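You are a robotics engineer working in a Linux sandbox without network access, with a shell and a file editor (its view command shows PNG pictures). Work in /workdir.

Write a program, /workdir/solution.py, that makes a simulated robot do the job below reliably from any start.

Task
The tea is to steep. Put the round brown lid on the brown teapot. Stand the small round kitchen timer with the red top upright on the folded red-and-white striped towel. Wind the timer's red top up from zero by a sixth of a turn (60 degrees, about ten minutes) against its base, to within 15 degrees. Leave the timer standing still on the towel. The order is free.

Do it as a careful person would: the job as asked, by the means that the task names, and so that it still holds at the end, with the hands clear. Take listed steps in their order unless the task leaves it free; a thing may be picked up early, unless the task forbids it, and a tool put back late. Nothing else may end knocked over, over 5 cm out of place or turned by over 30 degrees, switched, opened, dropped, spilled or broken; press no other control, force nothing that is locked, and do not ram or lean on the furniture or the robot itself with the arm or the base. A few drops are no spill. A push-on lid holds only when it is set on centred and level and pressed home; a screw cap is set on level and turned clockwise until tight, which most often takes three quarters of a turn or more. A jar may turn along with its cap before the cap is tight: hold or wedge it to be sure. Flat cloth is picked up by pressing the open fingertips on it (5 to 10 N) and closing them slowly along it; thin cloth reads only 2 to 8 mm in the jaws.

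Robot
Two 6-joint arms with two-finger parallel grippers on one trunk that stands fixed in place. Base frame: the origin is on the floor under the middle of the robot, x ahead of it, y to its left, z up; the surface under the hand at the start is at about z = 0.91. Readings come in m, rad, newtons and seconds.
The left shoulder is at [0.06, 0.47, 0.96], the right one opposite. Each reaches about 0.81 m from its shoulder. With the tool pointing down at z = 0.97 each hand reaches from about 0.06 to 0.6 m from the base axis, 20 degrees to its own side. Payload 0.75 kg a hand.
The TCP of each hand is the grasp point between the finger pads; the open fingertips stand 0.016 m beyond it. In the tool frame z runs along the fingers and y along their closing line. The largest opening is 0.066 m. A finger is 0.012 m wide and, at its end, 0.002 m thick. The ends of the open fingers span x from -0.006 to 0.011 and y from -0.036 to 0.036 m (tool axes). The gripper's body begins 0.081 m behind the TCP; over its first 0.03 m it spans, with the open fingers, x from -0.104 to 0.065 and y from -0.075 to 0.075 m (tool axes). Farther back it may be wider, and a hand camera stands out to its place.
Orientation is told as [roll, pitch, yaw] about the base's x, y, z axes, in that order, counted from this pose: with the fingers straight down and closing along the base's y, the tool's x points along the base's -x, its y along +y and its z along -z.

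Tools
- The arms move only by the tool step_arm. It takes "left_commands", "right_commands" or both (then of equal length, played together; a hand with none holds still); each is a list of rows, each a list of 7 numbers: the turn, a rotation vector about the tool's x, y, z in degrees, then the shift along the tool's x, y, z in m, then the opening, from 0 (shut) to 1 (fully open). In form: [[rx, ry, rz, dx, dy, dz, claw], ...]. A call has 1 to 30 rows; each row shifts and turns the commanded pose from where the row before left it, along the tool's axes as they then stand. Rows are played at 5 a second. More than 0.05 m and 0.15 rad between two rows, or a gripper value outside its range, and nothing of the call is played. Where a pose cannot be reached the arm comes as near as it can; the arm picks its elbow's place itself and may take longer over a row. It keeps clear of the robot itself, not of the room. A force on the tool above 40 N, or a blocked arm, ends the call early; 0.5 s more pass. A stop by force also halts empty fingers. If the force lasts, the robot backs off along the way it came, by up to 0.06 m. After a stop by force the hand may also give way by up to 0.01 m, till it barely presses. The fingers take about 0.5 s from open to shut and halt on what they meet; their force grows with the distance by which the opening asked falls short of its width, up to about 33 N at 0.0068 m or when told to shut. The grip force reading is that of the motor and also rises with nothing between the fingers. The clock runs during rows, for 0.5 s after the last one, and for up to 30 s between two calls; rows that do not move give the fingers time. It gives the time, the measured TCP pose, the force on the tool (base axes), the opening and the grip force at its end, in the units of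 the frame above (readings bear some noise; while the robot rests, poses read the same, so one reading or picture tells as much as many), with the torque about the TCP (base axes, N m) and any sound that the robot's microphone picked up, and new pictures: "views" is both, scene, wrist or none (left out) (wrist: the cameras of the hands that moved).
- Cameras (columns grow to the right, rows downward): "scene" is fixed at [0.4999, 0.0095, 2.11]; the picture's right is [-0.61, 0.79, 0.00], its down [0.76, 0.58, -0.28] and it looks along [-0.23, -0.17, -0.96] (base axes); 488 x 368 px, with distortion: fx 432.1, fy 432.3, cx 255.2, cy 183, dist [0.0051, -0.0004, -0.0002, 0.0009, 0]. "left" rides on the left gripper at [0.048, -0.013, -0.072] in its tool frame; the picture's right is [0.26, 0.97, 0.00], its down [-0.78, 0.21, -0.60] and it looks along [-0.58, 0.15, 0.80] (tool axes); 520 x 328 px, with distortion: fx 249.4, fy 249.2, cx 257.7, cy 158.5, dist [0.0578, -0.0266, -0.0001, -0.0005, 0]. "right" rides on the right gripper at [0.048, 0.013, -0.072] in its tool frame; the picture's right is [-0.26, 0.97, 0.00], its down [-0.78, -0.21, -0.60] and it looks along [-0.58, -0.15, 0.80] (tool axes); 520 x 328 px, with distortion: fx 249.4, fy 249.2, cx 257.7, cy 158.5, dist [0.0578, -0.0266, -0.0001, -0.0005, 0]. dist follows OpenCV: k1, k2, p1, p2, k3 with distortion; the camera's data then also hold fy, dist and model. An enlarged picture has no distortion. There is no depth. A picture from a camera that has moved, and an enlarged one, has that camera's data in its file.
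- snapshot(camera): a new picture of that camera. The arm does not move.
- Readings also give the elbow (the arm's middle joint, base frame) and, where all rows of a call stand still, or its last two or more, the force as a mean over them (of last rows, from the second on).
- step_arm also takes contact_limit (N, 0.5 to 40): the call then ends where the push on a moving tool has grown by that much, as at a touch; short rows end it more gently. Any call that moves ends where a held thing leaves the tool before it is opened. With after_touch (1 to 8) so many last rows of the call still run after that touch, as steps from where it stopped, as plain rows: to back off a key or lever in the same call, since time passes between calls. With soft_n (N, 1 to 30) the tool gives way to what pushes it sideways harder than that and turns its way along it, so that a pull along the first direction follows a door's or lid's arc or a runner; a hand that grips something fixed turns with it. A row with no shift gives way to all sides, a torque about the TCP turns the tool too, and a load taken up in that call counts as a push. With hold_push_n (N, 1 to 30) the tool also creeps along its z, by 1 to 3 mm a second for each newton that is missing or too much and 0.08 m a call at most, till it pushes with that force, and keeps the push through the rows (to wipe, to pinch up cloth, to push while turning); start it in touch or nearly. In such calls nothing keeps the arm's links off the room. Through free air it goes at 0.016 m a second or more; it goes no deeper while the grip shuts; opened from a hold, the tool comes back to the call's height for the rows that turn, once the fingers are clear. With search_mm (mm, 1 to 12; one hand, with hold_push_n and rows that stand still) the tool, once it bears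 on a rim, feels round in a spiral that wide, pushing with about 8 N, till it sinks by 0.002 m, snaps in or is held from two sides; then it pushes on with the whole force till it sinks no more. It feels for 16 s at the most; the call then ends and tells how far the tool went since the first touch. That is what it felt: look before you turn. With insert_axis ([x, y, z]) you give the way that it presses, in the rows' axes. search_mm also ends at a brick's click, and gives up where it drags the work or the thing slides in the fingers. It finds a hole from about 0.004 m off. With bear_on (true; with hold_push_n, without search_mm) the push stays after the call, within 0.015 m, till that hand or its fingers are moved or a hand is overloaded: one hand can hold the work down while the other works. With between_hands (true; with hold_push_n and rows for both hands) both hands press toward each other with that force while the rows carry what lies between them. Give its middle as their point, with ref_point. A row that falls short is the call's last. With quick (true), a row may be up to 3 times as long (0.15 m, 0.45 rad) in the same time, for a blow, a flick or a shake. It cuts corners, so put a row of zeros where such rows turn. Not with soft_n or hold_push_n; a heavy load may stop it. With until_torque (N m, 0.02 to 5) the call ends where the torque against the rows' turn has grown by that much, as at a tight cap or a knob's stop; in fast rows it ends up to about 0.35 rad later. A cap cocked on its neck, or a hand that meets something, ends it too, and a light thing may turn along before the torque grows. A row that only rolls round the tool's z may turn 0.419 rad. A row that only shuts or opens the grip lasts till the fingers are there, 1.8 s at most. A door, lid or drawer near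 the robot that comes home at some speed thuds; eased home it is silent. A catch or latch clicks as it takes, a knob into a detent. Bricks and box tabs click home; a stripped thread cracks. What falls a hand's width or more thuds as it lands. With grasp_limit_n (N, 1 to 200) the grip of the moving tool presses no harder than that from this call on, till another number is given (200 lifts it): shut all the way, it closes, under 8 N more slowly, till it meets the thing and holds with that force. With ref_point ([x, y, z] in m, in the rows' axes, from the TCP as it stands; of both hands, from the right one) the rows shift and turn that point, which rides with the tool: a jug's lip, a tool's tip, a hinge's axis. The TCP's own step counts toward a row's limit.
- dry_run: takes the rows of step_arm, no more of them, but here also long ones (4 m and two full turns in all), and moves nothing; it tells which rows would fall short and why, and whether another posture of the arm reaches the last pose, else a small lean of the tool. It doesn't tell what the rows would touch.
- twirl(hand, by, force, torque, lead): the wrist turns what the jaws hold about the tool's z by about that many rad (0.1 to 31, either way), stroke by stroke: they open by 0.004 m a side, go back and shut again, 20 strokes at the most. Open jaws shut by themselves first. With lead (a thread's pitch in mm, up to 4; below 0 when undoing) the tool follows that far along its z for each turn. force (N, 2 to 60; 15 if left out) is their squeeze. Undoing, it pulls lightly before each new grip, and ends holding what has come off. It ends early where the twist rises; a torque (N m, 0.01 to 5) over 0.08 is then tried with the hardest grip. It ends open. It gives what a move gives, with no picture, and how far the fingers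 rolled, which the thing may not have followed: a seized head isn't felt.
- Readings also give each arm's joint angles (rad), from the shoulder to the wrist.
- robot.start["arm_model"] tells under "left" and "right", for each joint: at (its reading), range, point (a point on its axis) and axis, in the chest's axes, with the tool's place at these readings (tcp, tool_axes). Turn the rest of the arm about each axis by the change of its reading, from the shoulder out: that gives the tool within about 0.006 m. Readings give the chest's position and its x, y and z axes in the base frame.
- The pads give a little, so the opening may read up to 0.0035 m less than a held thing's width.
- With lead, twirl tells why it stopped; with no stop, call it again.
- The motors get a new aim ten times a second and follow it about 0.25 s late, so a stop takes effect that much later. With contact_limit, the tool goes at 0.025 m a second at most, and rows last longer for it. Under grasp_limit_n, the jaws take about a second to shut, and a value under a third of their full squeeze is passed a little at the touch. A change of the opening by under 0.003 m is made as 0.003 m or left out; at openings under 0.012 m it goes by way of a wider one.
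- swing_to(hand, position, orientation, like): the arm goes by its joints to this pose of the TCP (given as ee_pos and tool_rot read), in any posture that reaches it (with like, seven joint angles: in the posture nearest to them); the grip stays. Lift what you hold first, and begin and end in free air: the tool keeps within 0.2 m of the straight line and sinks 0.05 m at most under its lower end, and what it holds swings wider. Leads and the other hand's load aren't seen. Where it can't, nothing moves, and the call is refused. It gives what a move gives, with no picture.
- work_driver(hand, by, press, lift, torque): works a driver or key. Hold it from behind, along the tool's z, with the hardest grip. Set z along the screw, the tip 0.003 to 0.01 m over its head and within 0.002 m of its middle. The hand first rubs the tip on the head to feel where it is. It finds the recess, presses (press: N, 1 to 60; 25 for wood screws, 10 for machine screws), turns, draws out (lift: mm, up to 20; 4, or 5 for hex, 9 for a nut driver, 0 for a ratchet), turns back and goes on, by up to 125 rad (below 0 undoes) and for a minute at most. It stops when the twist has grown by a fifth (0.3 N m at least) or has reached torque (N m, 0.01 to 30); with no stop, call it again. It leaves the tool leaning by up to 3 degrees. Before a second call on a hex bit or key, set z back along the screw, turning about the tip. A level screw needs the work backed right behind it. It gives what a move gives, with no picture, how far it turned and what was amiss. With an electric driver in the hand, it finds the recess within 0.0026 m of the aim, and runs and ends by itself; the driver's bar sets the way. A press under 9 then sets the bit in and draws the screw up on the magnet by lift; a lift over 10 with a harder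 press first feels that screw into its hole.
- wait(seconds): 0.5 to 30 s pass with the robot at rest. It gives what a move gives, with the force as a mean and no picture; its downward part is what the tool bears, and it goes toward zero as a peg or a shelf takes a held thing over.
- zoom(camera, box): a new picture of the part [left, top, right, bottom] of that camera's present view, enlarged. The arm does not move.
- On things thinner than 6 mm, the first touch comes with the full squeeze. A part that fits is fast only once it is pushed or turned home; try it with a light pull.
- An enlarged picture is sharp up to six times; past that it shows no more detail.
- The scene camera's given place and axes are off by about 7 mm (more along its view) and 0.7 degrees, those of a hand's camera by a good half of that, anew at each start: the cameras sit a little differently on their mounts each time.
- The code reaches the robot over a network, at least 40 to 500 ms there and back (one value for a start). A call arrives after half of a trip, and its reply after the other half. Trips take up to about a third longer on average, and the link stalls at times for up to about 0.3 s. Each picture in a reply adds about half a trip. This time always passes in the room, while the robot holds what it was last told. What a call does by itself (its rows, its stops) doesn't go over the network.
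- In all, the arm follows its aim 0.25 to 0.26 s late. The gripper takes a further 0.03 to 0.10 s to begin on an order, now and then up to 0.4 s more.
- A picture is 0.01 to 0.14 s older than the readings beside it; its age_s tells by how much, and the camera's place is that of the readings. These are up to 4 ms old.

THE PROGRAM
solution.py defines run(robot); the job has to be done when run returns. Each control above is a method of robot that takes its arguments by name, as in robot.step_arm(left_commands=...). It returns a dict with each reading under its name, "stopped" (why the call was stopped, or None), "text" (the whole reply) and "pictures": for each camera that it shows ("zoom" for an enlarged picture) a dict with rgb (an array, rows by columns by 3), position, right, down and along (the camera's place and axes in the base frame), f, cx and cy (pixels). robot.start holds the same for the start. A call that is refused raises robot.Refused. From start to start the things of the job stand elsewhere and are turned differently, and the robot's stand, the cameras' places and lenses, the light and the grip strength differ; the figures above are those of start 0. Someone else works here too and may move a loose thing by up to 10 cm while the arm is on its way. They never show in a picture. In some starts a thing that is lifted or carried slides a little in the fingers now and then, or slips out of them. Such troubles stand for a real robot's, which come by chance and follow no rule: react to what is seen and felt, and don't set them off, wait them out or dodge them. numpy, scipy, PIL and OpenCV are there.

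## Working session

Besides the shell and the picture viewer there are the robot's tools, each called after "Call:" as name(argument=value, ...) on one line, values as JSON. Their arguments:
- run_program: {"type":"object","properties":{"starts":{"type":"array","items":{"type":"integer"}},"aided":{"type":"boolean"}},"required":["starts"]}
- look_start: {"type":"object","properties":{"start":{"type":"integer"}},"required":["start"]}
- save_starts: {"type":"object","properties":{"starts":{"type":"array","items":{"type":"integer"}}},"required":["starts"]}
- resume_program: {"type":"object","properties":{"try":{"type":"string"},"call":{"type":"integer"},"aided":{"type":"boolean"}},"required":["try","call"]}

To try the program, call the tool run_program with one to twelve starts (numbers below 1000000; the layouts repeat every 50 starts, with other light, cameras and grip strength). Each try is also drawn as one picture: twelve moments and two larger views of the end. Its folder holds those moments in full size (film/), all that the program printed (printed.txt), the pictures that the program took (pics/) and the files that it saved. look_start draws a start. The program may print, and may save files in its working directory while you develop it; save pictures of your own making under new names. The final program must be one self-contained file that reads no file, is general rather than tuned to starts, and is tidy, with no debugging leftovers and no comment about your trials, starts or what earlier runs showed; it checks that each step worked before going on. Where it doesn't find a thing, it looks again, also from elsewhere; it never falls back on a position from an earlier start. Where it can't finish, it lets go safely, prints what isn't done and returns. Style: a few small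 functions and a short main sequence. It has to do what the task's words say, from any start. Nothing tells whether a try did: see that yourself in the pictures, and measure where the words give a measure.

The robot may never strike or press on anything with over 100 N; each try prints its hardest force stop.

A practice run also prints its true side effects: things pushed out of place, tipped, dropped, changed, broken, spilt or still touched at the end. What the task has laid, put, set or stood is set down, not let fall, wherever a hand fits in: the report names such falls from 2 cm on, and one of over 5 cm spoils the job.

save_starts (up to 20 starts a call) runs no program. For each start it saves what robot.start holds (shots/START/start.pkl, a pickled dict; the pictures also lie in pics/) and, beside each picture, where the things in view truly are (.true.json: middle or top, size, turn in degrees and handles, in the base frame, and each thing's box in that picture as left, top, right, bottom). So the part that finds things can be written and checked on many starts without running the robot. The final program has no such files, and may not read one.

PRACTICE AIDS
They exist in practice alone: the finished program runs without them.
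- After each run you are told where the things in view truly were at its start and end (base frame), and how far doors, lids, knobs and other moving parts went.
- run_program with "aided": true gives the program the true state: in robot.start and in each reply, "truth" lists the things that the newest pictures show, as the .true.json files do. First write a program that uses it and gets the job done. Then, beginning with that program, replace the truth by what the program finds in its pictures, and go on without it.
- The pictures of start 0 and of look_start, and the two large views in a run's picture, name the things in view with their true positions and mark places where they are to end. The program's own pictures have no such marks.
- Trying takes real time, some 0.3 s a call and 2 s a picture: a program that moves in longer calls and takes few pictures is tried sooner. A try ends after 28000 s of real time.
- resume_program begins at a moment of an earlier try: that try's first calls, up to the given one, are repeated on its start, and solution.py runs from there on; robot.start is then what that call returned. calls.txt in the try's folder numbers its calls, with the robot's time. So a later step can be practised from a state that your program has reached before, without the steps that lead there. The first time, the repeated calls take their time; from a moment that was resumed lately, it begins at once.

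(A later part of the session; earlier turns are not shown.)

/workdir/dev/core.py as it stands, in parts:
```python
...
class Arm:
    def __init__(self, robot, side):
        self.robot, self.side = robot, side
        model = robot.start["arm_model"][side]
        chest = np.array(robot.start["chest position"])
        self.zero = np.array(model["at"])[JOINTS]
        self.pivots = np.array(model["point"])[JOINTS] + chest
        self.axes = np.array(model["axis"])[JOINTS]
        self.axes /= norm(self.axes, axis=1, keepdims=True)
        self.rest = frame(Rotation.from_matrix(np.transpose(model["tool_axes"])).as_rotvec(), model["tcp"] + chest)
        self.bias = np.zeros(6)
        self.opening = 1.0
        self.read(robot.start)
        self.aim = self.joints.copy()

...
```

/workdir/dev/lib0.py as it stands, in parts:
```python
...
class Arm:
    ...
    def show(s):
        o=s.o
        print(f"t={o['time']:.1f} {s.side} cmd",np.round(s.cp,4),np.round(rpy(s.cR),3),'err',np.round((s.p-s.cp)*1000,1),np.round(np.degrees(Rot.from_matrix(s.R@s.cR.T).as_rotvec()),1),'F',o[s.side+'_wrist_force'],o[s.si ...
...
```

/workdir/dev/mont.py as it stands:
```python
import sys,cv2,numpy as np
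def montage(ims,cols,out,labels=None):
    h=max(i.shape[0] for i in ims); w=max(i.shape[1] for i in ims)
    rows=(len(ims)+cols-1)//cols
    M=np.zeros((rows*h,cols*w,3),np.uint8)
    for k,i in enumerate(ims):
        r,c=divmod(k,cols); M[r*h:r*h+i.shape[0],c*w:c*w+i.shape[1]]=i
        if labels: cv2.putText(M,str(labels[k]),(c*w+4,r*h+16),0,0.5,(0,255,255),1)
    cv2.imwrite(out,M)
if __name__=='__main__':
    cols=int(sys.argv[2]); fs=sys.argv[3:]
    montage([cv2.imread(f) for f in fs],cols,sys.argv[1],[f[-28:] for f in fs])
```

```bash
cd /workdir; cat > dev/p1_vision.py <<'E'
"""Put the lid on the teapot, wind the timer by a sixth of a turn and stand it on the towel."""
from collections import namedtuple

import cv2
import numpy as np
from numpy.linalg import inv, norm
from scipy.ndimage import map_coordinates
from scipy.optimize import least_squares
from scipy.spatial.transform import Rotation

COUNTER = 0.91
UP = np.array([0.0, 0.0, 1.0])

# A round thing: the colour, radius and height of the disc it shows from above, and its convex
# parts, each a kind of edge with rings of (radius, height). All in metres above its foot.
Shape = namedtuple("Shape", "name colour radius height parts")
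TIMER = Shape("timer", "red", 0.031, 0.053, [
    ("red", [(0.0305, 0.0490), (0.0290, 0.0550), (0.0278, 0.0570), (0.0195, 0.0610)])])
LID = Shape("lid", "brown", 0.043, 0.008, [
    ("brown", [(0.043, 0.0065), (0.0425, 0.008), (0.035, 0.013), (0.025, 0.0185), (0.015, 0.022)])])
POT = Shape("teapot", "brown", 0.070, 0.060, [
    ("brown", [(0.052, 0.012), (0.062, 0.025), (0.068, 0.04), (0.07, 0.055), (0.068, 0.07),
               (0.063, 0.085), (0.056, 0.1)]),
    ("brown", [(0.043, 0.115), (0.040, 0.119)]),
    ("mouth", [(0.038, 0.115)])])
# The edges of one open finger, in the tool frame: back, tip and front.
FINGER = np.array([[(14.6, 48.0, -15.0), (8.3, 35.4, 15.7)],
                   [(8.3, 33.0, 15.7), (-1.45, 33.0, 15.7)],
                   [(-1.45, 33.0, 15.7), (-12.2, 35.9, -15.0)]]) / 1000


class Failed(Exception):
    """A step did not work and cannot be put right."""


# ---------------------------------------------------------------- geometry

def frame(turn=(0, 0, 0), shift=(0, 0, 0)):
    """The 4 x 4 pose with this rotation vector and origin."""
    pose = np.eye(4)
    pose[:3, :3], pose[:3, 3] = cv2.Rodrigues(np.array(turn, float))[0], shift
    return pose


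def twist(pose):
    """A pose's rotation vector and origin."""
    return np.r_[Rotation.from_matrix(pose[:3, :3]).as_rotvec(), pose[:3, 3]]


def apply(pose, points):
    return points @ pose[:3, :3].T + pose[:3, 3]


def tamed(errors):
    """Errors, in units of their spread, shrunk so that stray ones count for little."""
    return np.sign(errors) * np.sqrt(np.log1p(np.square(errors)))


# ---------------------------------------------------------------- seeing

def is_colour(colour, rgb):
    r, g, b = np.moveaxis(rgb, -1, 0)
    if colour == "red":
        return (r > 2.1 * g) & (r > 30) & (b > 0.7 * g - 4)
    if colour == "brown":
        return (r > 1.6 * b) & (r > 1.25 * g) & (g > 1.15 * b) & (r > 12)
    return np.maximum(r, np.maximum(g, b)) < 75


class View:
    """A white-balanced picture with its camera."""

    def __init__(self, picture):
        rgb = cv2.GaussianBlur(picture["rgb"].astype(np.float32), (0, 0), 0.7)
        pale = rgb.min(2)
        self.rgb = rgb * 200 / np.median(rgb[pale >= np.percentile(pale, 70)], 0)
        axes = np.transpose([picture[name] for name in ("right", "down", "along")])
        self.pose = frame(Rotation.from_matrix(axes).as_rotvec(), picture["position"])
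        self.focal = np.array([picture["f"], picture.get("fy", picture["f"])])
        self.middle = np.array([picture["cx"], picture["cy"]])
        self.lens = picture.get("dist", (0, 0))[:2]

    def pixels(self, points, pose):
        """Where points of a thing at this pose (base frame) show."""
        local = apply(inv(self.pose) @ pose, points)
        flat = local[..., :2] / np.maximum(local[..., 2:], 1e-3)
        square = np.minimum(np.sum(flat ** 2, -1, keepdims=True), 2.0)
        return flat * (1 + self.lens[0] * square + self.lens[1] * square ** 2) * self.focal + self.middle

    def colours(self, pixels):
        """The colours at these pixels; black outside the picture."""
        at = [pixels[..., 1], pixels[..., 0]]
        return np.stack([map_coordinates(self.rgb[..., c], at, order=1) for c in range(3)], -1)

    def edges(self, kind, pixels, normals, reach):
        """The best edge of this kind along each outward normal, and whether there is one."""
        steps = np.arange(-reach - 2, reach + 2.1, 0.5)
        rgb = self.colours(pixels[:, None] + steps[:, None] * normals[:, None])
        inside, outside = rgb[:, :-8], rgb[:, 8:]
        if kind == "mouth":
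            channel, fits = 0, is_colour("brown", outside) & (inside[..., 0] < 0.7 * outside[..., 0])
        else:
            channel, fits = 2, is_colour(kind, inside) & ~is_colour(kind, outside)
        rise = rgb[:, 5:-3, channel] - rgb[:, 3:-5, channel]
        fits &= (inside.max(-1) > 0) & (rise > 5)
        row, best = np.arange(len(pixels)), np.argmax((rise * fits)[:, 1:-1], 1) + 1
        before, peak, after = (rise[row, best + k] for k in (-1, 0, 1))
        fine = np.clip(0.5 * (before - after) / np.minimum(before - 2 * peak + after, -1e-6), -1, 1)
        return pixels + (steps[best + 4] + 0.5 * fine)[:, None] * normals, fits[row, best]


def round_outline(shape, view, pose):
    """For each part of a round thing: its kind of edge, outline points and their normals in the picture."""
    angles = np.linspace(0, 2 * np.pi, 240, endpoint=False)
    circle = np.c_[np.cos(angles), np.sin(angles)]
    for kind, rings in shape.parts:
        points = np.vstack([np.c_[radius * circle, np.full(len(circle), z)] for radius, z in rings])
        yield kind, points[np.argmax(view.pixels(points, pose) @ circle[::3].T, 0)], circle[::3]


def finger_outline(view, pose):
    """The same for the two open fingers."""
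    for side in (1, -1):
        for start, end in FINGER * [1, side, 1]:
            points = np.linspace(start, end, 12)[1:-1]
            along = side * np.diff(view.pixels(np.array([start, end]), pose), axis=0)[0]
            yield "dark", points, np.tile([-along[1], along[0]] / norm(along), (len(points), 1))


def fit(view, outline, pose, turn, shift, reach=16):
    """Move a pose, known to within turn and shift, till the outline lies on the picture's edges.

    Gives the pose and the share of the outline that was found."""
    change, spread = np.zeros(6), np.repeat([turn, shift], 3)
    moved = lambda change: pose @ frame(change[:3], change[3:])
    for span in (reach, reach / 2, 4, 3, 2):
        parts = [(points, normals, *view.edges(kind, view.pixels(points, moved(change)), normals, span))
                 for kind, points, normals in outline(view, moved(change))]
        points, normals, edges, found = (np.concatenate(column) for column in zip(*parts))
        miss = lambda change: found * np.sum((view.pixels(points, moved(change)) - edges) * normals, 1)
        change = least_squares(lambda change: np.r_[tamed(miss(change) / (span / 4)), change / spread],
                               change, x_scale=spread, max_nfev=8).x
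    return moved(change), np.mean(found & (np.abs(miss(change)) < 1))


def from_above(view, height, cell=0.003):
    """The counter's reachable part as a grid of points at this height, and the colour seen at each."""
    x, y = np.meshgrid(np.arange(0.15, 0.87, cell), np.arange(-0.62, 0.62, cell), indexing="ij")
    points = np.stack([x, y, np.full_like(x, COUNTER + height)], -1)
    return points, view.colours(view.pixels(points, np.eye(4)))


def discs(view, shape, foot=0.0, count=3, cell=0.003):
    """The likeliest places for a round thing's foot: a disc of its colour and size with none around it."""
    points, rgb = from_above(view, foot + shape.height, cell)
    own = is_colour(shape.colour, rgb)
    score = own - 1.0 * (~own & ~is_colour("dark", rgb))
    size = int(1.5 * shape.radius / cell)
    radius = np.hypot(*np.mgrid[-size:size + 1, -size:size + 1]) * cell / shape.radius
    disc, ring = radius < 0.95, (radius > 1.1) & (radius < 1.45)
    score = cv2.filter2D(score, -1, disc / disc.sum()) - 1.5 * cv2.filter2D(1.0 * own, -1, ring / ring.sum())
    for _ in range(count):
        best = np.unravel_index(np.argmax(score), score.shape)
        if score[best] > 0.15:
            yield points[best] - shape.height * UP
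        score[norm(points - points[best], axis=-1) < 1.5 * shape.radius] = -1
E
cat > dev/t_scene.py <<'E'
import sys,pickle,json,time; sys.path.insert(0,'dev')
from p1_vision import *
from functools import partial
for s in range(40):
    st=pickle.load(open(f'shots/{s}/start.pkl','rb')); T={x['name']:x for x in json.load(open(f'shots/{s}/pics/000_scene.true.json'))['things']}
    v=View(st['pictures']['scene']); line=f'{s:2}'
    for sh,n in ((TIMER,'dial'),(LID,'teapot lid'),(POT,'teapot')):
        r=[]
        for p in discs(v,sh):
            P,q=fit(v,partial(round_outline,sh),frame(shift=p),0.005,0.005,4)
            r.append(f"{1000*norm(P[:2,3]-T[n]['centre'][:2]):.0f}:{q:.2f}")
        line+=f" | {' '.join(r):27}"
    print(line)
E
time python3 dev/t_scene.py
```

```text
 0 |                             | 24:1.00 288:0.29            | 22:0.60                    
 1 | 12:1.00                     | 14:1.00 317:0.23            | 13:0.54                    
 2 | 9:0.90                      | 11:0.45                     | 10:0.55                    
 3 | 6:0.90                      | 1:0.93 269:0.26             | 5:0.55                     
 4 | 15:0.96                     | 17:1.00 301:0.24 403:0.24   | 21:0.50                    
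 5 |                             | 11:1.00 341:0.31 277:0.25   | 10:0.53                    
 6 | 6:1.00                      | 4:0.96 222:0.20 298:0.31    | 3:0.57                     
 7 | 15:0.93                     | 19:0.94 243:0.24            | 18:0.53                    
 8 | 7:0.93                      | 7:0.95 264:0.38 231:0.25    | 8:0.56                     
 9 | 5:0.91                      | 7:1.00 237:0.24             | 4:0.55                     
10 | 11:0.90                     | 13:1.00                     | 15:0.56                    
11 | 11:1.00                     | 9:1.00 315:0.25             | 5:0.49                     
12 | 4:1.00                      | 4:1.00 406:0.25 224:0.26    | 7:0.49                     
13 | 6:1.00                      | 9:1.00 262:0.28 498:0.29    | 11:0.60                    
14 | 13:1.00                     | 20:1.00 283:0.25            | 18:0.54                    
15 | 5:1.00                      | 10:0.96                     | 12:0.55                    
16 | 16:1.00                     | 13:0.89 254:0.24 357:0.47   | 17:0.58                    
17 | 17:0.94                     | 13:0.96                     | 5:0.55                     
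18 | 4:0.97                      | 3:1.00                      | 8:0.48                     
19 | 22:1.00                     | 19:0.85 301:0.35            | 28:0.60                    
20 | 9:0.93                      | 340:0.23 383:0.31           | 17:0.59 448:0.06           
21 | 28:0.79                     | 18:0.91                     | 17:0.58                    
22 | 4:1.00                      | 3:1.00 303:0.21             | 7:0.47                     
23 | 3:1.00                      | 4:0.75                      | 7:0.61                     
24 | 10:0.89                     | 8:0.97 512:0.16 640:0.28    | 5:0.55                     
25 | 10:0.90                     | 11:1.00 354:0.31 310:0.21   | 11:0.58                    
26 | 11:1.00                     | 9:1.00 247:0.23 385:0.21    | 8:0.53                     
27 | 15:0.95                     | 15:1.00 247:0.25 435:0.23   | 11:0.50                    
28 | 5:1.00                      | 5:1.00 365:0.16 289:0.25    | 4:0.61                     
29 | 11:1.00                     | 12:1.00 231:0.24 403:0.34   | 11:0.56                    
30 | 11:0.95                     | 8:1.00 386:0.28 217:0.23    | 11:0.54 436:0.04           
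31 | 19:1.00                     | 11:1.00                     | 13:0.57                    
32 | 15:1.00                     | 11:0.96                     | 12:0.57                    
33 | 5:1.00                      | 9:1.00                      | 14:0.50                    
34 | 13:0.96                     | 9:1.00 239:0.30             | 7:0.55                     
35 | 17:1.00                     | 13:1.00                     | 12:0.62                    
36 | 6:1.00                      | 7:1.00 470:0.20             | 8:0.60 443:0.07            
37 | 11:1.00                     | 9:1.00 368:0.23             | 9:0.48                     
38 | 13:0.99                     | 16:0.96 374:0.30            | 14:0.55 433:0.04           
39 | 22:0.95                     | 20:1.00 460:0.34            | 21:0.54                    
real	0m14.811s
user	0m14.171s
sys	0m0.596s
```

```bash
cd /workdir; cat > dev/t_col.py <<'E'
import sys,pickle,json,time; sys.path.insert(0,'dev')
from p1_vision import *
from mont import montage
acc={}; ims=[]
for s in range(40):
    st=pickle.load(open(f'shots/{s}/start.pkl','rb'))
    for cam in ('scene','left','right'):
        v=View(st['pictures'][cam])
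        for x in json.load(open(f'shots/{s}/pics/000_{cam}.true.json'))['things']:
            if x['name'] in('dial','teapot lid','teapot','folded tea towel') and 'box' in x:
                l,t,r,b=x['box']
                if l<0 or t<0 or r>480 or b>320: continue
                c=v.rgb[t:b,l:r].reshape(-1,3); c=c[(c[:,0]>1.3*c[:,2])&(c[:,0]>35)]
                if len(c)<60: continue
                h=(c[:,1]-c[:,2])/(c[:,0]-c[:,2]); sa=(c[:,0]-c[:,1:].min(1))/c[:,0]
                acc.setdefault((x['name'],cam=='scene'),[]).append([*np.percentile(h,[5,50,95]),*np.percentile(sa,[25,50,95]),np.median(c[:,0])])
                if cam=='scene' and (s,x['name']) in ((0,'dial'),(5,'dial'),(20,'teapot lid')): ims.append(cv2.resize(st['pictures'][cam]['rgb'][t-20:b+20,l-20:r+20,::-1],None,fx=4,fy=4))
        w=np.median(st['pictures'][cam]['rgb'][st['pictures'][cam]['rgb'].min(2)>=np.percentile(st['pictures'][cam]['rgb'].min(2),70)],0)
        acc.setdefault(('white',cam=='scene'),[]).append([*w,w[0]/w[2]])
for k,a in acc.items(): print(k,len(a),'\n  min',np.min(a,0).round(2),'\n  max',np.max(a,0).round(2))
montage(ims,3,'dev/m1.png')
E
python3 dev/t_col.py
```

```text
('teapot lid', True) 40 
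  min [ 0.39  0.43  0.45  0.28  0.35  0.49 89.48] 
  max [  0.45   0.48   0.55   0.53   0.59   0.66 122.18]
('teapot', True) 32 
  min [ 0.36  0.43  0.45  0.45  0.53  0.6  77.86] 
  max [ 0.41  0.46  0.72  0.53  0.59  0.82 98.54]
('folded tea towel', True) 40 
  min [0.0000e+00 2.0000e-02 4.0000e-02 3.6000e-01 5.9000e-01 7.0000e-01
 1.1798e+02] 
  max [4.0000e-02 1.0000e-01 2.1000e-01 4.7000e-01 6.8000e-01 7.6000e-01
 1.5064e+02]
('dial', True) 32 
  min [-3.0000e-02  2.0000e-02  4.0000e-02  4.1000e-01  5.1000e-01  7.3000e-01
  1.3015e+02] 
  max [3.0000e-02 6.0000e-02 1.9000e-01 6.2000e-01 7.5000e-01 8.2000e-01
 1.8144e+02]
('white', True) 40 
  min [156. 145. 129.   1.] 
  max [247.   233.   214.     1.38]
('white', False) 80 
  min [144.   133.   114.     0.99] 
  max [249.   240.   232.     1.52]
('teapot lid', False) 28 
  min [ 0.36  0.42  0.43  0.29  0.35  0.49 82.23] 
  max [  0.43   0.46   0.5    0.54   0.6    0.68 111.23]
('teapot', False) 27 
  min [4.000e-02 4.200e-01 4.400e-01 3.700e-01 4.400e-01 5.400e-01 8.097e+01] 
  max [ 0.41  0.46  0.74  0.5   0.59  0.74 91.74]
('folded tea towel', False) 33 
  min [1.0000e-02 3.0000e-02 7.0000e-02 3.8000e-01 5.5000e-01 6.6000e-01
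 1.0962e+02] 
  max [5.0000e-02 7.0000e-02 2.3000e-01 5.1000e-01 6.9000e-01 7.8000e-01
 1.5408e+02]
('dial', False) 33 
  min [0.0000e+00 4.0000e-02 5.0000e-02 4.4000e-01 6.1000e-01 7.6000e-01
 1.3514e+02] 
  max [3.0000e-02 6.0000e-02 1.5000e-01 7.3000e-01 8.1000e-01 8.5000e-01
 1.8065e+02]
```

View /workdir/dev/m1.png

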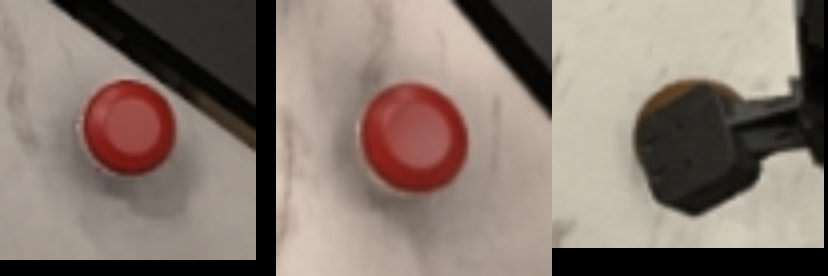

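```bash
cd /workdir; python3 - <<'E'
s=open('dev/p1_vision.py').read()
a=s.index('def is_colour'); b=s.index('class View')
s=s[:a]+'''def is_colour(colour, rgb):
    """Which pixels are red, brown or dark."""
    r, g, b = np.moveaxis(rgb, -1, 0)
    if colour == "dark":
        return np.maximum(r, np.maximum(g, b)) < 75
    low, high = {"red": (-0.2, 0.22), "brown": (0.3, 0.6)}[colour]
    return (r - b > 0.25 * r + 3) & (g - b > low * (r - b)) & (g - b < high * (r - b))


'''+s[b:]
open('dev/p1_vision.py','w').write(s)
E
python3 dev/t_scene.py | awk 'NR<=7 || NR==21'
cat > dev/p2_hand.py <<'E'


# ---------------------------------------------------------------- a hand

from functools import partial


class Hand:
    """One arm with its gripper and camera. It learns its joints' offsets from the things it sees.

    A place for it is (x, y, z, lean, roll): the tool leans from straight down away from the
    shoulder, and rolls about its own axis."""

    JOINTS = [0, 1, 3, 4, 5, 6]

    def __init__(self, robot, side):
        self.robot, self.side = robot, side
        model, chest = robot.start["arm_model"][side], np.array(robot.start["chest position"])
        self.zero, self.axes, pivots = (np.array(model[key])[self.JOINTS] for key in ("at", "axis", "point"))
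        self.pivots = pivots + chest
        self.tool = frame(Rotation.from_matrix(np.transpose(model["tool_axes"])).as_rotvec(), model["tcp"] + chest)
        self.shoulder = self.pivots[1]
        self.offsets, self.sightings, self.opening = np.zeros(6), [], 1.0
        self.read(robot.start)
        self.mount = inv(self.pose) @ View(robot.start["pictures"][side]).pose

    def read(self, reply):
        self.reply = reply
        self.joints = np.array(reply[self.side + "_joint angles"])[self.JOINTS]
        self.gap = reply[self.side + "_finger_gap"]

    def forward(self, joints):
        """The tool's pose at these joint angles."""
        pose = np.eye(4)
        for angle, axis, pivot in zip(joints - self.zero, self.axes, self.pivots):
            link = frame(angle * axis)
            link[:3, 3] = pivot - link[:3, :3] @ pivot
            pose = pose @ link
        return pose @ self.tool

    @property
    def pose(self):
        """Where the tool truly is."""
        return self.forward(self.joints + self.offsets)

    def pose_at(self, place):
        x, y, _ = place[:3] - self.shoulder
        return frame(np.arctan2(y, x) * UP, place[:3]) @ frame((0, np.pi - place[3], 0)) @ frame(place[4] * UP)

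    def solve(self, place, joints):
        """True joint angles near these for a place, with the forearm unrolled."""
        goal, joints, free = inv(self.pose_at(place)), joints * [1, 1, 1, 0, 1, 1], [0, 1, 2, 4, 5]
        miss = lambda joints: twist(goal @ self.forward(joints)) * [0.2, 0.2, 0.2, 1, 1, 1]
        for _ in range(4):
            now = miss(joints)
            slope = np.transpose([miss(joints + nudge) - now for nudge in 1e-4 * np.eye(6)[free]]) / 1e-4
            joints[free] -= np.linalg.solve(slope.T @ slope + 2e-5 * np.eye(5), slope.T @ now)
        return joints

    def play(self, aims, **options):
        """Send the arm's aim through these poses."""
        steps = [twist(inv(a) @ b) for a, b in zip([self.aim, *aims], aims)]
        rows = [[*np.degrees(step[:3]).tolist(), *step[3:].tolist(), self.opening] for step in steps]
        for first in range(0, len(rows), 30):
            self.read(self.robot.step_arm(**{self.side + "_commands": rows[first:first + 30]}, **options))
        self.aim = aims[-1]

    def swing(self, place):
        """Go to a place in free air, and make it the arm's aim."""
        self.place, self.trim = np.array(place, float), np.eye(4)
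        self.aim = self.pose_at(self.place)
        angles = Rotation.from_matrix(self.aim[:3, :3] @ np.diag([-1, 1, -1])).as_euler("xyz")
        like = self.reply[self.side + "_joint angles"]
        self.read(self.robot.swing_to(hand=self.side, position=self.place[:3].tolist(), orientation=angles.tolist(), like=like))

    def go(self, point, lean=None, roll=None, speed=0.15, within=None):
        """Move in a straight line; with `within`, correct for the soft joints till that near."""
        place = np.r_[point, self.place[3] if lean is None else lean, self.place[4] if roll is None else roll]
        change = place - self.place
        count = int(max(norm(change[:3]) * 5 / speed, norm(change[3:]) / 0.09)) + 1
        if norm(change[:3]) > 0.04:
            self.trim = np.eye(4)
        joints, aims = self.joints + self.offsets, []
        for between in np.linspace(self.place, place, count + 1)[1:]:
            joints = self.solve(between, joints)
            aims.append(self.forward(joints - self.offsets) @ self.trim)
        self.play(aims)
        self.place = place
        for _ in range(6 if within else 0):
            miss = twist(inv(self.pose) @ self.pose_at(place))
            if norm(miss[3:]) < within and norm(miss[:3]) < 10 * within:
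                break
            nudge = frame(0.8 * miss[:3], 0.8 * miss[3:])
            self.trim = self.trim @ nudge
            self.play([self.aim @ nudge])

    def grip(self, opening, **options):
        self.opening = opening
        self.play([self.aim] * 3, **options)

    def view(self):
        """A picture from the hand's camera, placed where that truly is."""
        self.play([self.aim], views="wrist")
        view = View(self.reply["pictures"][self.side])
        view.pose = self.pose @ self.mount
        return view

    def find_fingers(self, view):
        """Work out how the camera sits on the hand from the open fingers in its picture."""
        tool, share = fit(view, finger_outline, self.pose, 0.004, 0.004, reach=28)
        if share > 0.7:
            self.mount = inv(tool) @ view.pose
            view.pose = self.pose @ self.mount
        return share

    def learn(self, name, seen, foot):
        """Fit the joints' offsets so that all things seen stand upright on their ground and stay put."""
        self.sightings.append((name, self.joints, inv(self.pose) @ seen, COUNTER + foot))

        def misfit(offsets):
            errors, last = [], {}
            for name, joints, in_hand, ground in self.sightings:
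                pose = self.forward(joints + offsets) @ in_hand
                spot = pose[:2, 3]
                errors += [*pose[:2, 2] / 0.012, (pose[2, 3] - ground) / 0.0015, *(spot - last.get(name, spot)) / 0.002]
                last[name] = spot
            return np.r_[tamed(np.array(errors) / 2) * 2, offsets / [0.02, 0.02, 0.02, 0.06, 0.06, 0.06]]

        self.offsets = least_squares(misfit, self.offsets, x_scale=0.01).x
        return self.pose @ self.sightings[-1][2]
E
cat > dev/p9_log.py <<'E'


# ---- development logging
import pickle
class Recorder:
    def __init__(s, robot): s.r=robot; s.start=robot.start; s.Refused=robot.Refused; s.log=[('start',{},robot.start)]
    def __getattr__(s, n):
        f=getattr(s.r,n)
        def g(**k):
            o=f(**k); s.log.append((n,k,o))
            if o.get('stopped'): say('STOPPED',n,o['stopped'])
            for l in o.get('text','').split('\n'):
                if any(w in l.lower() for w in ('sound','heard','thud','click','short','left the')): say('TEXT',l)
            return o
        return g
OUT=open('out.txt','w')
def say(*a):
    print(*[np.round(x,4) if isinstance(x,(np.ndarray,float,np.floating)) else x for x in a],file=OUT,flush=True)
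def truth(o,name):
    return ([x for x in o.get('truth',[]) if x['name']==name] or [None])[0]
def st(h,tag=''):
    m=twist(inv(h.pose_at(h.place))@h.pose)
    say(f"{tag:10} n={len(h.robot.log)-1} t={h.reply['time']:.1f}",h.place,'miss(tool)',(m[3:]*1000).round(1),np.degrees(m[:3]).round(1),'trim',(h.trim[:3,3]*1000).round(1),'F',h.reply[h.side+'_wrist_force'],'T',h.reply[h.side+'_ft_torque'],'gap',h.gap)
_run=run
def run(robot):
    r=Recorder(robot)
    try: _run(r)
    finally: pickle.dump(r.log,open('log.pkl','wb'))
E
cat > dev/x1.py <<'E'

def look(h,shape,foot=0.0):
    v=h.view()
    if not h.sightings: say('fingers',h.find_fingers(v),twist(h.mount))
    best=max((fit(v,partial(round_outline,shape),frame(shift=p),0.08,0.02) for p in discs(v,shape,foot)),key=lambda r:r[1])
    P=h.learn(shape.name,best[0],foot)
    say('look',best[1],'raw',best[0][:3,3],np.degrees(best[0][:2,2]),'->',P[:3,3],np.degrees(P[:2,2]),'offs',np.degrees(h.offsets).round(2))
    return P[:3,3]
def dial(h,tag):
    o=h.robot.snapshot(camera='scene'); t=truth(o,'kitchen timer'); say('   ',tag,'dial',truth(o,'dial')['now'],t['centre'],'yaw',t['yaw'],'tilt',t['tilt'])
def run(robot):
    L,R=Hand(robot,'left'),Hand(robot,'right')
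    L.swing([0.25,0.5,1.16,0,0]); st(L); R.swing([0.25,-0.5,1.16,0,0]); st(R)
    v=View(robot.snapshot(camera='scene')['pictures']['scene'])
    T=next(discs(v,TIMER)); say(T)
    u=T-L.shoulder; u[2]=0; u/=norm(u)
    L.go(T-0.07*u+0.2*UP); st(L); T=look(L,TIMER)
    L.go(T-0.05*u+0.12*UP,lean=0.4); st(L); T=look(L,TIMER)
    L.go(T-0.02*u+0.12*UP,lean=0); st(L); T=look(L,TIMER)
    for i in range(2):
        L.go(T+0.005*u+0.087*UP,within=0.001); st(L); T=look(L,TIMER)
    for z in (0.075,0.064,0.054):
        L.go(T+0.005*u+z*UP,within=0.001,speed=0.03); st(L); look(L,TIMER)
    dial(L,'before'); L.grip(0); st(L,'shut'); dial(L,'shut'); L.view()
    for i in range(3):
        L.go(L.place[:3],roll=L.place[4]+np.radians(20)); st(L); dial(L,'turn')
    robot.wait(seconds=1); L.grip(1); dial(L,'open'); L.go(L.place[:3]+0.05*UP,speed=0.05); dial(L,'up')
    robot.wait(seconds=30); dial(L,'30s'); robot.wait(seconds=30); dial(L,'60s'); L.view()
E
cat > dev/mk.sh <<'E'
#!/bin/bash
cd /workdir; cat dev/p1_vision.py dev/p2_hand.py "$@" dev/p9_log.py > solution.py
E
chmod +x dev/mk.sh; dev/mk.sh dev/x1.py
```

```text
 0 | 21:1.00 609:0.25            | 24:1.00 288:0.29            | 22:0.61                    
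 1 | 12:1.00                     | 14:1.00 318:0.24            | 12:0.53                    
 2 | 9:1.00 176:0.49             | 11:0.46                     | 10:0.54                    
 3 | 7:1.00 221:0.49             | 1:0.93 269:0.26             | 3:0.54                     
 4 | 16:1.00                     | 17:1.00 301:0.23            | 21:0.52                    
 5 | 8:1.00                      | 11:0.99 274:0.24 344:0.23   | 10:0.53                    
 6 | 6:1.00                      | 4:0.97 226:0.24 235:0.17    | 3:0.59 448:0.06            
20 | 9:1.00                      | 339:0.24                    | 17:0.60                    
```

Call:
run_program(starts=[14], aided=true)

```text
start 14: the program ran to its end; ended at 129 s after 56 calls; force stops 0; side effects: none; picture: runs/006_start14/film.png
truly, at the start (base frame, m): teapot lid middle [0.419, -0.302, 0.93], turned -126.0 degrees; teapot middle [0.62, -0.144, 0.969], turned 90.0 degrees; kitchen timer middle [0.351, 0.326, 0.927], turned -145.0 degrees; folded tea towel middle [0.393, 0.04, 0.918], turned -134.0 degrees; dial middle [0.351, 0.326, 0.958], turned to 0.0 degrees (shut 0.0, open 355.0); measuring jug middle [0.575, 0.335, 0.982], turned -130.0 degrees
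truly, at the end (base frame, m): teapot lid middle [0.419, -0.302, 0.93], turned -126.0 degrees; teapot middle [0.62, -0.144, 0.969], turned 90.0 degrees; kitchen timer middle [0.354, 0.328, 0.927], turned 169.0 degrees; folded tea towel middle [0.393, 0.04, 0.918], turned -134.0 degrees; dial middle [0.354, 0.328, 0.958], turned to 6.4 degrees (shut 0.0, open 355.0); measuring jug middle [0.575, 0.335, 0.982], turned -130.0 degrees; mug middle [0.4, 0.631, 0.965], turned -90.0 degrees; teaspoon middle [0.688, 0.325, 0.917], turned -86.0 degrees; cereal bowl middle [0.69, 0.16, 0.944], turned -90.0 degrees; kettle switch middle [0.733, 0.333, 0.948], turned to 0.0 degrees (shut 0.0, open 14.0)
truly, parts that move: dial turns from 0 (shut) to 355 (open) degrees: 0 at the start, 0 to 13.6 on the way, 6.4 at the end; kettle switch turns from 0 (shut) to 14 (open) degrees: 0 at the start, 0 to 0 on the way, 0 at the end
```

```bash
cd /workdir; cat $(ls -d runs/*|tail -1)/out.txt | sed 's/  */ /g'
```

```text
 n=1 t=2.1 [0.25 0.5 1.16 0. 0. ] miss(tool) [-5.2 -1. 2.9] [0.1 0.6 0.2] trim [0. 0. 0.] F [11.3, 0.4, 7.5] T [0.03, -0.26, 0.06] gap 0.0659
 n=2 t=3.4 [ 0.25 -0.5 1.16 0. 0. ] miss(tool) [-5.5 1.2 3.1] [ 0.1 1. -0.4] trim [0. 0. 0.] F [10.9, -1.3, 8.1] T [0.0, -0.35, 0.01] gap 0.0659
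[0.339 0.328 0.91 ]
 n=4 t=6.2 [0.2766 0.3597 1.11 0. 0. ] miss(tool) [ 2.1 1. -1.4] [-0.1 0.2 -0.3] trim [0. 0. 0.] F [-0.4, 0.9, 6.2] T [0.18, 0.35, -0.02] gap 0.0659
fingers 1.0 [-0.5371 -0.4173 1.2539 0.047 -0.0163 -0.0698]
look 1.0 raw [0.3554 0.3525 0.9091] [-0.5102 -5.6701] -> [0.3514 0.3133 0.9101] [ 0.0104 -0.2508] offs [ 0. 0.05 0.11 5.15 -2.13 -0.02]
 n=6 t=9.5 [0.3069 0.336 1.0301 0.4 0. ] miss(tool) [1.8 0.8 5. ] [-0.2 1.7 -0.3] trim [0. 0. 0.] F [11.0, -3.7, 4.2] T [0.12, 0.23, 0.01] gap 0.0659
look 1.0 raw [0.3507 0.3151 0.9093] [ 1.108 -0.6715] -> [0.3522 0.315 0.9099] [ 0.9168 -0.229 ] offs [-0. -0.06 0.22 5.04 -2.49 1.04]
 n=8 t=12.8 [0.3343 0.3241 1.0299 0. 0. ] miss(tool) [ 2.4 -1.4 3.5] [-0.1 0.3 0.2] trim [0. 0. 0.] F [-10.7, 3.5, -5.8] T [-0.08, -0.26, -0.04] gap 0.0659
look 0.925 raw [0.3541 0.3143 0.9104] [-0.2812 -0.2029] -> [0.3538 0.3138 0.9102] [-0.1771 -0.1458] offs [-0. 0. 0.17 5.14 -2.44 1. ]
 n=12 t=17.9 [0.3582 0.3115 0.9972 0. 0. ] miss(tool) [-0.3 -0.4 0.3] [ 0. 0. -0.] trim [-4.1 1.1 -4.3] F [-10.1, 5.2, -2.8] T [0.0, 0.22, 0.09] gap 0.0659
look 0.975 raw [0.3552 0.3133 0.9104] [-1.7321 -0.2537] -> [0.3549 0.3125 0.9102] [-1.5269 -0.1888] offs [ 0. 0.16 0.02 5.3 -2.3 1. ]
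 n=14 t=20.3 [0.3593 0.3102 0.9972 0. 0. ] miss(tool) [-0.4 -0.3 -0.3] [ 0.2 -0. -0.2] trim [-4.1 1.1 -4.3] F [-10.9, 6.4, -3.5] T [-0.05, 0.07, 0.03] gap 0.0659
look 0.95 raw [0.3547 0.3129 0.91 ] [-1.4429 -0.8559] -> [0.3539 0.312 0.9101] [-1.1866 -0.7309] offs [ 0.01 0.26 -0.09 5.53 -2.12 1. ]
 n=19 t=26.6 [0.3583 0.3097 0.9851 0. 0. ] miss(tool) [-0.1 0.1 0.9] [ 0. -0.1 -0.2] trim [ 0.9 -1.1 -0.6] F [2.6, -1.0, 3.5] T [-0.14, -0.24, -0.07] gap 0.0659
look 0.975 raw [0.3535 0.3124 0.9101] [-0.6475 -0.7258] -> [0.353 0.3118 0.9101] [-0.478 -0.6275] offs [ 0.01 0.33 -0.17 5.71 -2.01 1.02]
 n=27 t=36.0 [0.3583 0.3097 0.9741 0. 0. ] miss(tool) [ 0.5 -1.1 0.8] [0.2 0.2 0.1] trim [-2.4 -0.3 -3.8] F [-8.1, 2.9, -2.1] T [0.04, -0.11, -0.04] gap 0.0659
look 0.9 raw [0.3528 0.3114 0.9099] [-0.0488 -0.1961] -> [0.3526 0.3113 0.9099] [-0.0351 -0.1667] offs [ 0.01 0.32 -0.16 5.74 -2.01 1.02]
 n=35 t=45.4 [0.3583 0.3097 0.9641 0. 0. ] miss(tool) [1.3 0.4 1.6] [-0. 0.4 0.2] trim [-1.7 0.3 -2.8] F [-6.7, 2.7, -0.1] T [0.21, 0.32, 0.06] gap 0.0659
look 0.8 raw [0.3529 0.3114 0.9104] [ 0.1689 -0.0822] -> [0.3531 0.3113 0.9103] [ 0.1354 -0.0716] offs [ 0.01 0.33 -0.16 5.73 -2.06 1.01]
 before dial 0.0 [0.351, 0.326, 0.927] yaw -145.0 tilt 0
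shut n=38 t=49.0 [0.3583 0.3097 0.9641 0. 0. ] miss(tool) [0.6 1.2 1.8] [-0.3 0.4 -0. ] trim [-1.7 0.3 -2.8] F [-8.2, 6.3, -0.4] T [-0.17, -0.16, -0.01] gap 0.0604
 shut dial 0.0 [0.352, 0.328, 0.928] yaw -145.0 tilt 0
 n=41 t=52.7 [0.3583 0.3097 0.9641 0. 0.3491] miss(tool) [-0.1 -0.3 1.2] [ 0.1 0.3 -0. ] trim [-1.7 0.3 -2.8] F [-1.7, 1.1, 0.1] T [0.12, 0.06, 0.02] gap 0.0604
 turn dial 0.0 [0.353, 0.328, 0.928] yaw -165.0 tilt 0
 n=43 t=55.0 [0.3583 0.3097 0.9641 0. 0.6981] miss(tool) [-0.5 -1.2 1.2] [ 0.4 0.2 -0.1] trim [-1.7 0.3 -2.8] F [-0.4, 0.7, 0.0] T [0.12, 0.12, 0.05] gap 0.0604
 turn dial 0.3 [0.353, 0.328, 0.928] yaw 176.0 tilt 1
 n=45 t=57.3 [0.3583 0.3097 0.9641 0. 1.0472] miss(tool) [-0.9 -1. 1.6] [ 0.5 0. -0. ] trim [-1.7 0.3 -2.8] F [0.5, -1.1, -0.4] T [-0.03, -0.07, -0.01] gap 0.0604
 turn dial 13.6 [0.355, 0.328, 0.928] yaw 169.0 tilt 1
 open dial 13.2 [0.355, 0.328, 0.927] yaw 169.0 tilt 0
 up dial 12.9 [0.354, 0.328, 0.927] yaw 169.0 tilt 0
 30s dial 9.8 [0.354, 0.328, 0.927] yaw 169.0 tilt 0
 60s dial 6.6 [0.354, 0.328, 0.927] yaw 169.0 tilt 0
```

```bash
cd /workdir; python3 - <<'E'
s=open('dev/x1.py').read()
a=s.index("    for z in (0.075")
s=s[:a]+'''    for z in (0.075,0.064,0.054):
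        L.go(T+0.005*u+z*UP,within=0.0015,speed=0.03); st(L)
    dial(L,'before'); L.grip(0); st(L,'shut'); dial(L,'shut')
    p=L.place[:3].copy()
    for d in (0.004,0.008,0.012,0.016):
        L.go(p-d*UP); st(L,f'press {d}'); dial(L,'press')
        L.go(L.place[:3],roll=L.place[4]+np.radians(30)); st(L); dial(L,'turn')
        L.go(L.place[:3],roll=L.place[4]+np.radians(30)); st(L); dial(L,'turn')
        L.go(L.place[:3],roll=L.place[4]-np.radians(50)); st(L); dial(L,'back')
    L.go(p); st(L); L.grip(1); dial(L,'open'); L.go(L.place[:3]+0.05*UP,speed=0.05); dial(L,'up')
'''
open('dev/x2.py','w').write(s)
E
dev/mk.sh dev/x2.py
```

```text
(no output)
```

Call:
run_program(starts=[14], aided=true)

```text
start 14: the program ran to its end; ended at 93 s after 72 calls; force stops 0; side effects: none; picture: runs/007_start14/film.png
truly, at the start (base frame, m): teapot lid middle [0.419, -0.302, 0.93], turned -126.0 degrees; teapot middle [0.62, -0.144, 0.969], turned 90.0 degrees; kitchen timer middle [0.351, 0.326, 0.927], turned -145.0 degrees; folded tea towel middle [0.393, 0.04, 0.918], turned -134.0 degrees; dial middle [0.351, 0.326, 0.958], turned to 0.0 degrees (shut 0.0, open 355.0); measuring jug middle [0.575, 0.335, 0.982], turned -130.0 degrees
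truly, at the end (base frame, m): teapot lid middle [0.419, -0.302, 0.93], turned -126.0 degrees; teapot middle [0.62, -0.144, 0.969], turned 90.0 degrees; kitchen timer middle [0.405, 0.299, 0.927], turned -150.0 degrees; folded tea towel middle [0.393, 0.04, 0.918], turned -134.0 degrees; dial middle [0.405, 0.299, 0.958], turned to 35.3 degrees (shut 0.0, open 355.0); measuring jug middle [0.575, 0.335, 0.982], turned -130.0 degrees; teaspoon middle [0.688, 0.325, 0.917], turned -86.0 degrees; cereal bowl middle [0.69, 0.16, 0.944], turned -90.0 degrees; kettle switch middle [0.733, 0.333, 0.948], turned to 0.0 degrees (shut 0.0, open 14.0); mug middle [0.4, 0.631, 0.965], turned -90.0 degrees; kettle middle [0.83, 0.357, 1.024], turned -90.0 degrees; kettle base middle [0.83, 0.388, 0.921], turned -90.0 degrees
truly, parts that move: dial turns from 0 (shut) to 355 (open) degrees: 0 at the start, 0 to 86.1 on the way, 35.3 at the end; kettle switch turns from 0 (shut) to 14 (open) degrees: 0 at the start, 0 to 0 on the way, 0 at the end
```

```bash
cd /workdir; cat $(ls -d runs/*|tail -1)/out.txt | sed 's/  */ /g; s/trim \[[^]]*\]//; s/\[0\.3[0-9]* 0\.3[0-9]* /[/' | sed -n '/before/,$p'
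```

```text
 before dial 0.0 [0.403, 0.296, 0.927] yaw -146.0 tilt 0
shut n=34 t=43.9 [0.4113 0.2799 0.9637 0. 0. ] miss(tool) [0.6 0.3 1.9] [-0. 0. 0.]  F [-3.9, 0.5, 2.7] T [0.05, -0.21, 0.0] gap 0.0604
 shut dial 0.0 [0.403, 0.296, 0.927] yaw -146.0 tilt 0
press 0.004 n=36 t=45.6 [0.4113 0.2799 0.9597 0. 0. ] miss(tool) [ 0.4 0.3 -2.1] [-0. -0. 0.]  F [4.5, -3.9, 14.0] T [0.39, 0.58, 0.08] gap 0.0604
 press dial 0.3 [0.403, 0.296, 0.927] yaw -145.0 tilt 0
 n=38 t=48.3 [0.4113 0.2799 0.9597 0. 0.5236] miss(tool) [-1.6 -1.7 -1.8] [ 0.3 -0.5 -0.2]  F [0.5, -2.6, 14.6] T [0.34, 0.31, 0.1] gap 0.0604
 turn dial 32.5 [0.405, 0.296, 0.927] yaw -143.0 tilt 0
 n=40 t=51.1 [0.4113 0.2799 0.9597 0. 1.0472] miss(tool) [-2.3 -1.7 -1.8] [ 0.3 -0.6 -0.4]  F [-4.9, 1.0, 9.5] T [-0.26, 0.09, 0.13] gap 0.0604
 turn dial 62.4 [0.406, 0.296, 0.927] yaw -143.0 tilt 0
 n=42 t=54.6 [0.4113 0.2799 0.9597 0. 0.1745] miss(tool) [-2.1 0.7 -2.1] [-0. -0.8 0.4]  F [3.6, -1.9, 12.0] T [0.03, 0.48, 0.02] gap 0.0604
 back dial 13.3 [0.406, 0.296, 0.927] yaw -143.0 tilt 0
press 0.008 n=44 t=56.3 [0.4113 0.2799 0.9557 0. 0.1745] miss(tool) [-2.4 0.8 -6.6] [-0.1 -1. 0.3]  F [8.4, -4.9, 21.0] T [0.06, 0.76, 0.03] gap 0.0604
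 press dial 13.2 [0.406, 0.296, 0.927] yaw -143.0 tilt 0
 n=46 t=59.0 [0.4113 0.2799 0.9557 0. 0.6981] miss(tool) [-2.8 -0.3 -6.1] [ 0. -1.2 -0.3]  F [-3.1, 0.0, 14.7] T [-0.38, 0.23, 0.08] gap 0.0604
 turn dial 41.3 [0.407, 0.296, 0.927] yaw -144.0 tilt 0
 n=48 t=61.8 [0.4113 0.2799 0.9557 0. 1.2217] miss(tool) [-3.4 -0.4 -6.3] [-0.3 -1.2 -0.5]  F [-3.5, -0.4, 16.1] T [-0.31, 0.37, 0.1] gap 0.0604
 turn dial 68.8 [0.408, 0.295, 0.927] yaw -147.0 tilt 1
 n=50 t=65.3 [0.4113 0.2799 0.9557 0. 0.3491] miss(tool) [-2.6 0.9 -6.3] [-0.3 -1.3 0.5]  F [3.7, -2.0, 15.8] T [-0.16, 0.61, 0.06] gap 0.0604
 back dial 22.2 [0.408, 0.296, 0.927] yaw -144.0 tilt 0
press 0.012 n=52 t=67.0 [0.4113 0.2799 0.9517 0. 0.3491] miss(tool) [ -2.9 1. -10.4] [-0.3 -1.4 0.3]  F [7.1, -5.5, 24.6] T [-0.1, 0.92, 0.09] gap 0.0604
 press dial 22.0 [0.408, 0.296, 0.927] yaw -144.0 tilt 0
 n=54 t=69.8 [0.4113 0.2799 0.9517 0. 0.8727] miss(tool) [ -3.7 0.7 -10.7] [-0.6 -1.7 -0.7]  F [1.8, -2.7, 22.7] T [-0.32, 0.67, 0.13] gap 0.0604
 turn dial 49.0 [0.408, 0.295, 0.927] yaw -146.0 tilt 1
 n=56 t=72.4 [0.4113 0.2799 0.9517 0. 1.3963] miss(tool) [ -3.9 0.6 -10.1] [-0.9 -1.3 -0.6]  F [-1.3, -1.7, 22.4] T [-0.21, 0.64, 0.21] gap 0.0604
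 turn dial 76.5 [0.409, 0.294, 0.927] yaw -149.0 tilt 1
 n=58 t=76.0 [0.4113 0.2799 0.9517 0. 0.5236] miss(tool) [ -3.4 1.7 -10.1] [-0.7 -1.7 0.5]  F [2.5, -0.6, 16.8] T [-0.12, 0.61, 0.08] gap 0.0604
 back dial 30.1 [0.409, 0.296, 0.927] yaw -146.0 tilt 0
press 0.016 n=60 t=77.7 [0.4113 0.2799 0.9477 0. 0.5236] miss(tool) [ -4.1 2.1 -14.1] [-0.8 -1.9 0.1]  F [8.0, -4.4, 28.2] T [-0.17, 1.03, 0.07] gap 0.0604
 press dial 29.9 [0.409, 0.296, 0.927] yaw -146.0 tilt 0
 n=62 t=80.3 [0.4113 0.2799 0.9477 0. 1.0472] miss(tool) [ -3.8 1.9 -13.5] [-1.1 -1.7 -0.6]  F [3.2, -3.1, 26.6] T [-0.32, 0.68, 0.14] gap 0.0604
 turn dial 57.0 [0.41, 0.295, 0.927] yaw -148.0 tilt 0
 n=64 t=83.0 [0.4113 0.2799 0.9477 0. 1.5708] miss(tool) [ -2.7 2.4 -13.2] [-1.5 -0.9 -0.7]  F [-4.0, 0.7, 24.1] T [-0.34, 0.28, 0.18] gap 0.0606
 turn dial 86.1 [0.411, 0.294, 0.927] yaw -149.0 tilt 0
 n=66 t=86.5 [0.4113 0.2799 0.9477 0. 0.6981] miss(tool) [ -4.5 2.9 -13.3] [-1.3 -2. 0.9]  F [-0.1, -1.1, 17.7] T [0.2, 0.29, 0.06] gap 0.0606
 back dial 37.0 [0.411, 0.295, 0.927] yaw -149.0 tilt 0
 n=68 t=88.2 [0.4113 0.2799 0.9637 0. 0.6981] miss(tool) [ 0.1 -0.6 2. ] [ 0. -0.3 0.3]  F [-11.4, 5.4, 0.0] T [-0.27, -0.38, -0.02] gap 0.0606
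 open dial 35.6 [0.405, 0.299, 0.927] yaw -150.0 tilt 0
 up dial 35.4 [0.405, 0.299, 0.927] yaw -150.0 tilt 0
```

```bash
cd /workdir; cat > dev/x3.py <<'E'

def look(h,shape,guess=None,foot=0.0):
    v=h.view()
    if not h.sightings: say('fingers',h.find_fingers(v))
    cands=list(discs(v,shape,foot))+([guess] if guess is not None else [])
    best=max((fit(v,partial(round_outline,shape),frame(shift=p),0.05,0.02) for p in cands),key=lambda r:r[1])
    P=h.learn(shape.name,best[0],foot)
    say('look',len(h.robot.log)-1,shape.name,best[1],'raw',best[0][:3,3],np.degrees(best[0][:2,2]).round(1),'->',P[:3,3],np.degrees(P[:2,2]).round(1),'offs',np.degrees(h.offsets).round(1))
    return P[:3,3]
def tr(h,tag):
    o=h.robot.snapshot(camera='scene')
    for n in ('teapot lid','teapot'):
        t=truth(o,n); say('   ',tag,n,*([t['centre'],'yaw',t['yaw'],'tilt',t['tilt'],t['foot_top_z']] if t else []))
def out(h,p):
    u=p-h.shoulder; u[2]=0; return u/norm(u)
def need_lean(h,p):
    d=norm((p-h.shoulder)[:2]); z=p[2]-h.shoulder[2]
    return next((l for l in np.arange(0.5,1.2,0.02) if np.hypot(d-0.2*np.sin(l),z+0.2*np.cos(l))<0.592),1.2)
def run(robot):
    L,R=Hand(robot,'left'),Hand(robot,'right')
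    L.swing([0.25,0.5,1.16,0,0]); R.swing([0.25,-0.5,1.16,0,0])
    v=View(robot.snapshot(camera='scene')['pictures']['scene'])
    D=next(discs(v,LID)); P=next(discs(v,POT)); say(D,P)
    u=out(R,D); w=out(R,P); lean=need_lean(R,P+0.165*UP); say('lean',lean)
    R.go(D-0.1*u+0.2*UP,lean=0.15); D=look(R,LID)
    R.go(P-0.16*w+0.24*UP,lean=0.4); P=look(R,POT,P)
    R.go(P-0.10*w+0.19*UP,lean=min(lean,0.8)); P=look(R,POT,P)
    R.go(P-0.09*w+0.165*UP,lean=lean); P=look(R,POT,P)
    R.go(D-0.07*u+0.17*UP,lean=0.5); D=look(R,LID,D)
    R.go(D-0.05*u+0.09*UP,lean=0.5); D=look(R,LID,D)
    z=np.sin(lean)*u-np.cos(lean)*UP; x=-np.cos(lean)*u-np.sin(lean)*UP
    K=lambda: D+0.034*UP-0.006*z-0.002*x
    R.go(K()-0.04*z,lean=lean,within=0.002); D=look(R,LID,D)
    R.grip(0.6)
    R.go(K(),within=0.001,speed=0.04); st(R); look(R,LID,D); tr(R,'pre')
    R.grip(0); st(R,'shut'); R.view(); tr(R,'shut')
    held=inv(R.pose)@frame(shift=D)
    R.go(R.place[:3]+0.04*UP,speed=0.05); st(R,'lift'); tr(R,'lift')
    def inhand():
        v=R.view(); Q,q=fit(v,partial(round_outline,LID),R.pose@held,0.08,0.004); H=inv(R.pose)@Q
        say('held',len(robot.log)-1,q,(H[:3,3]-held[:3,3])*1000,np.degrees(Q[:2,2])); return H
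    inhand()
    R.go(np.r_[R.place[:2],1.085]); H=inhand()
    L.go([0.4,0.05,1.08],lean=1.0); 
    off=R.pose[:3,3]-(R.pose@H)[:3,3]; off=np.dot(off,u)*w+off[2]*UP
    R.go(P+off+0.135*UP,within=0.001); st(R,'hover'); H=inhand(); tr(R,'hover')
    for zz in (0.125,0.119,0.114,0.109):
        R.go(P+off+zz*UP,speed=0.02,within=0.001 if zz>0.12 else None); st(R,'down'); tr(R,zz)
    inhand()
    R.grip(0.7); st(R,'open'); tr(R,'open')
    R.go(R.place[:3]-0.05*w+0.03*UP); R.view(); tr(R,'end')
    R.go(P-0.16*w+0.24*UP,lean=0.4); R.view()
E
dev/mk.sh dev/x3.py
```

```text
(no output)
```

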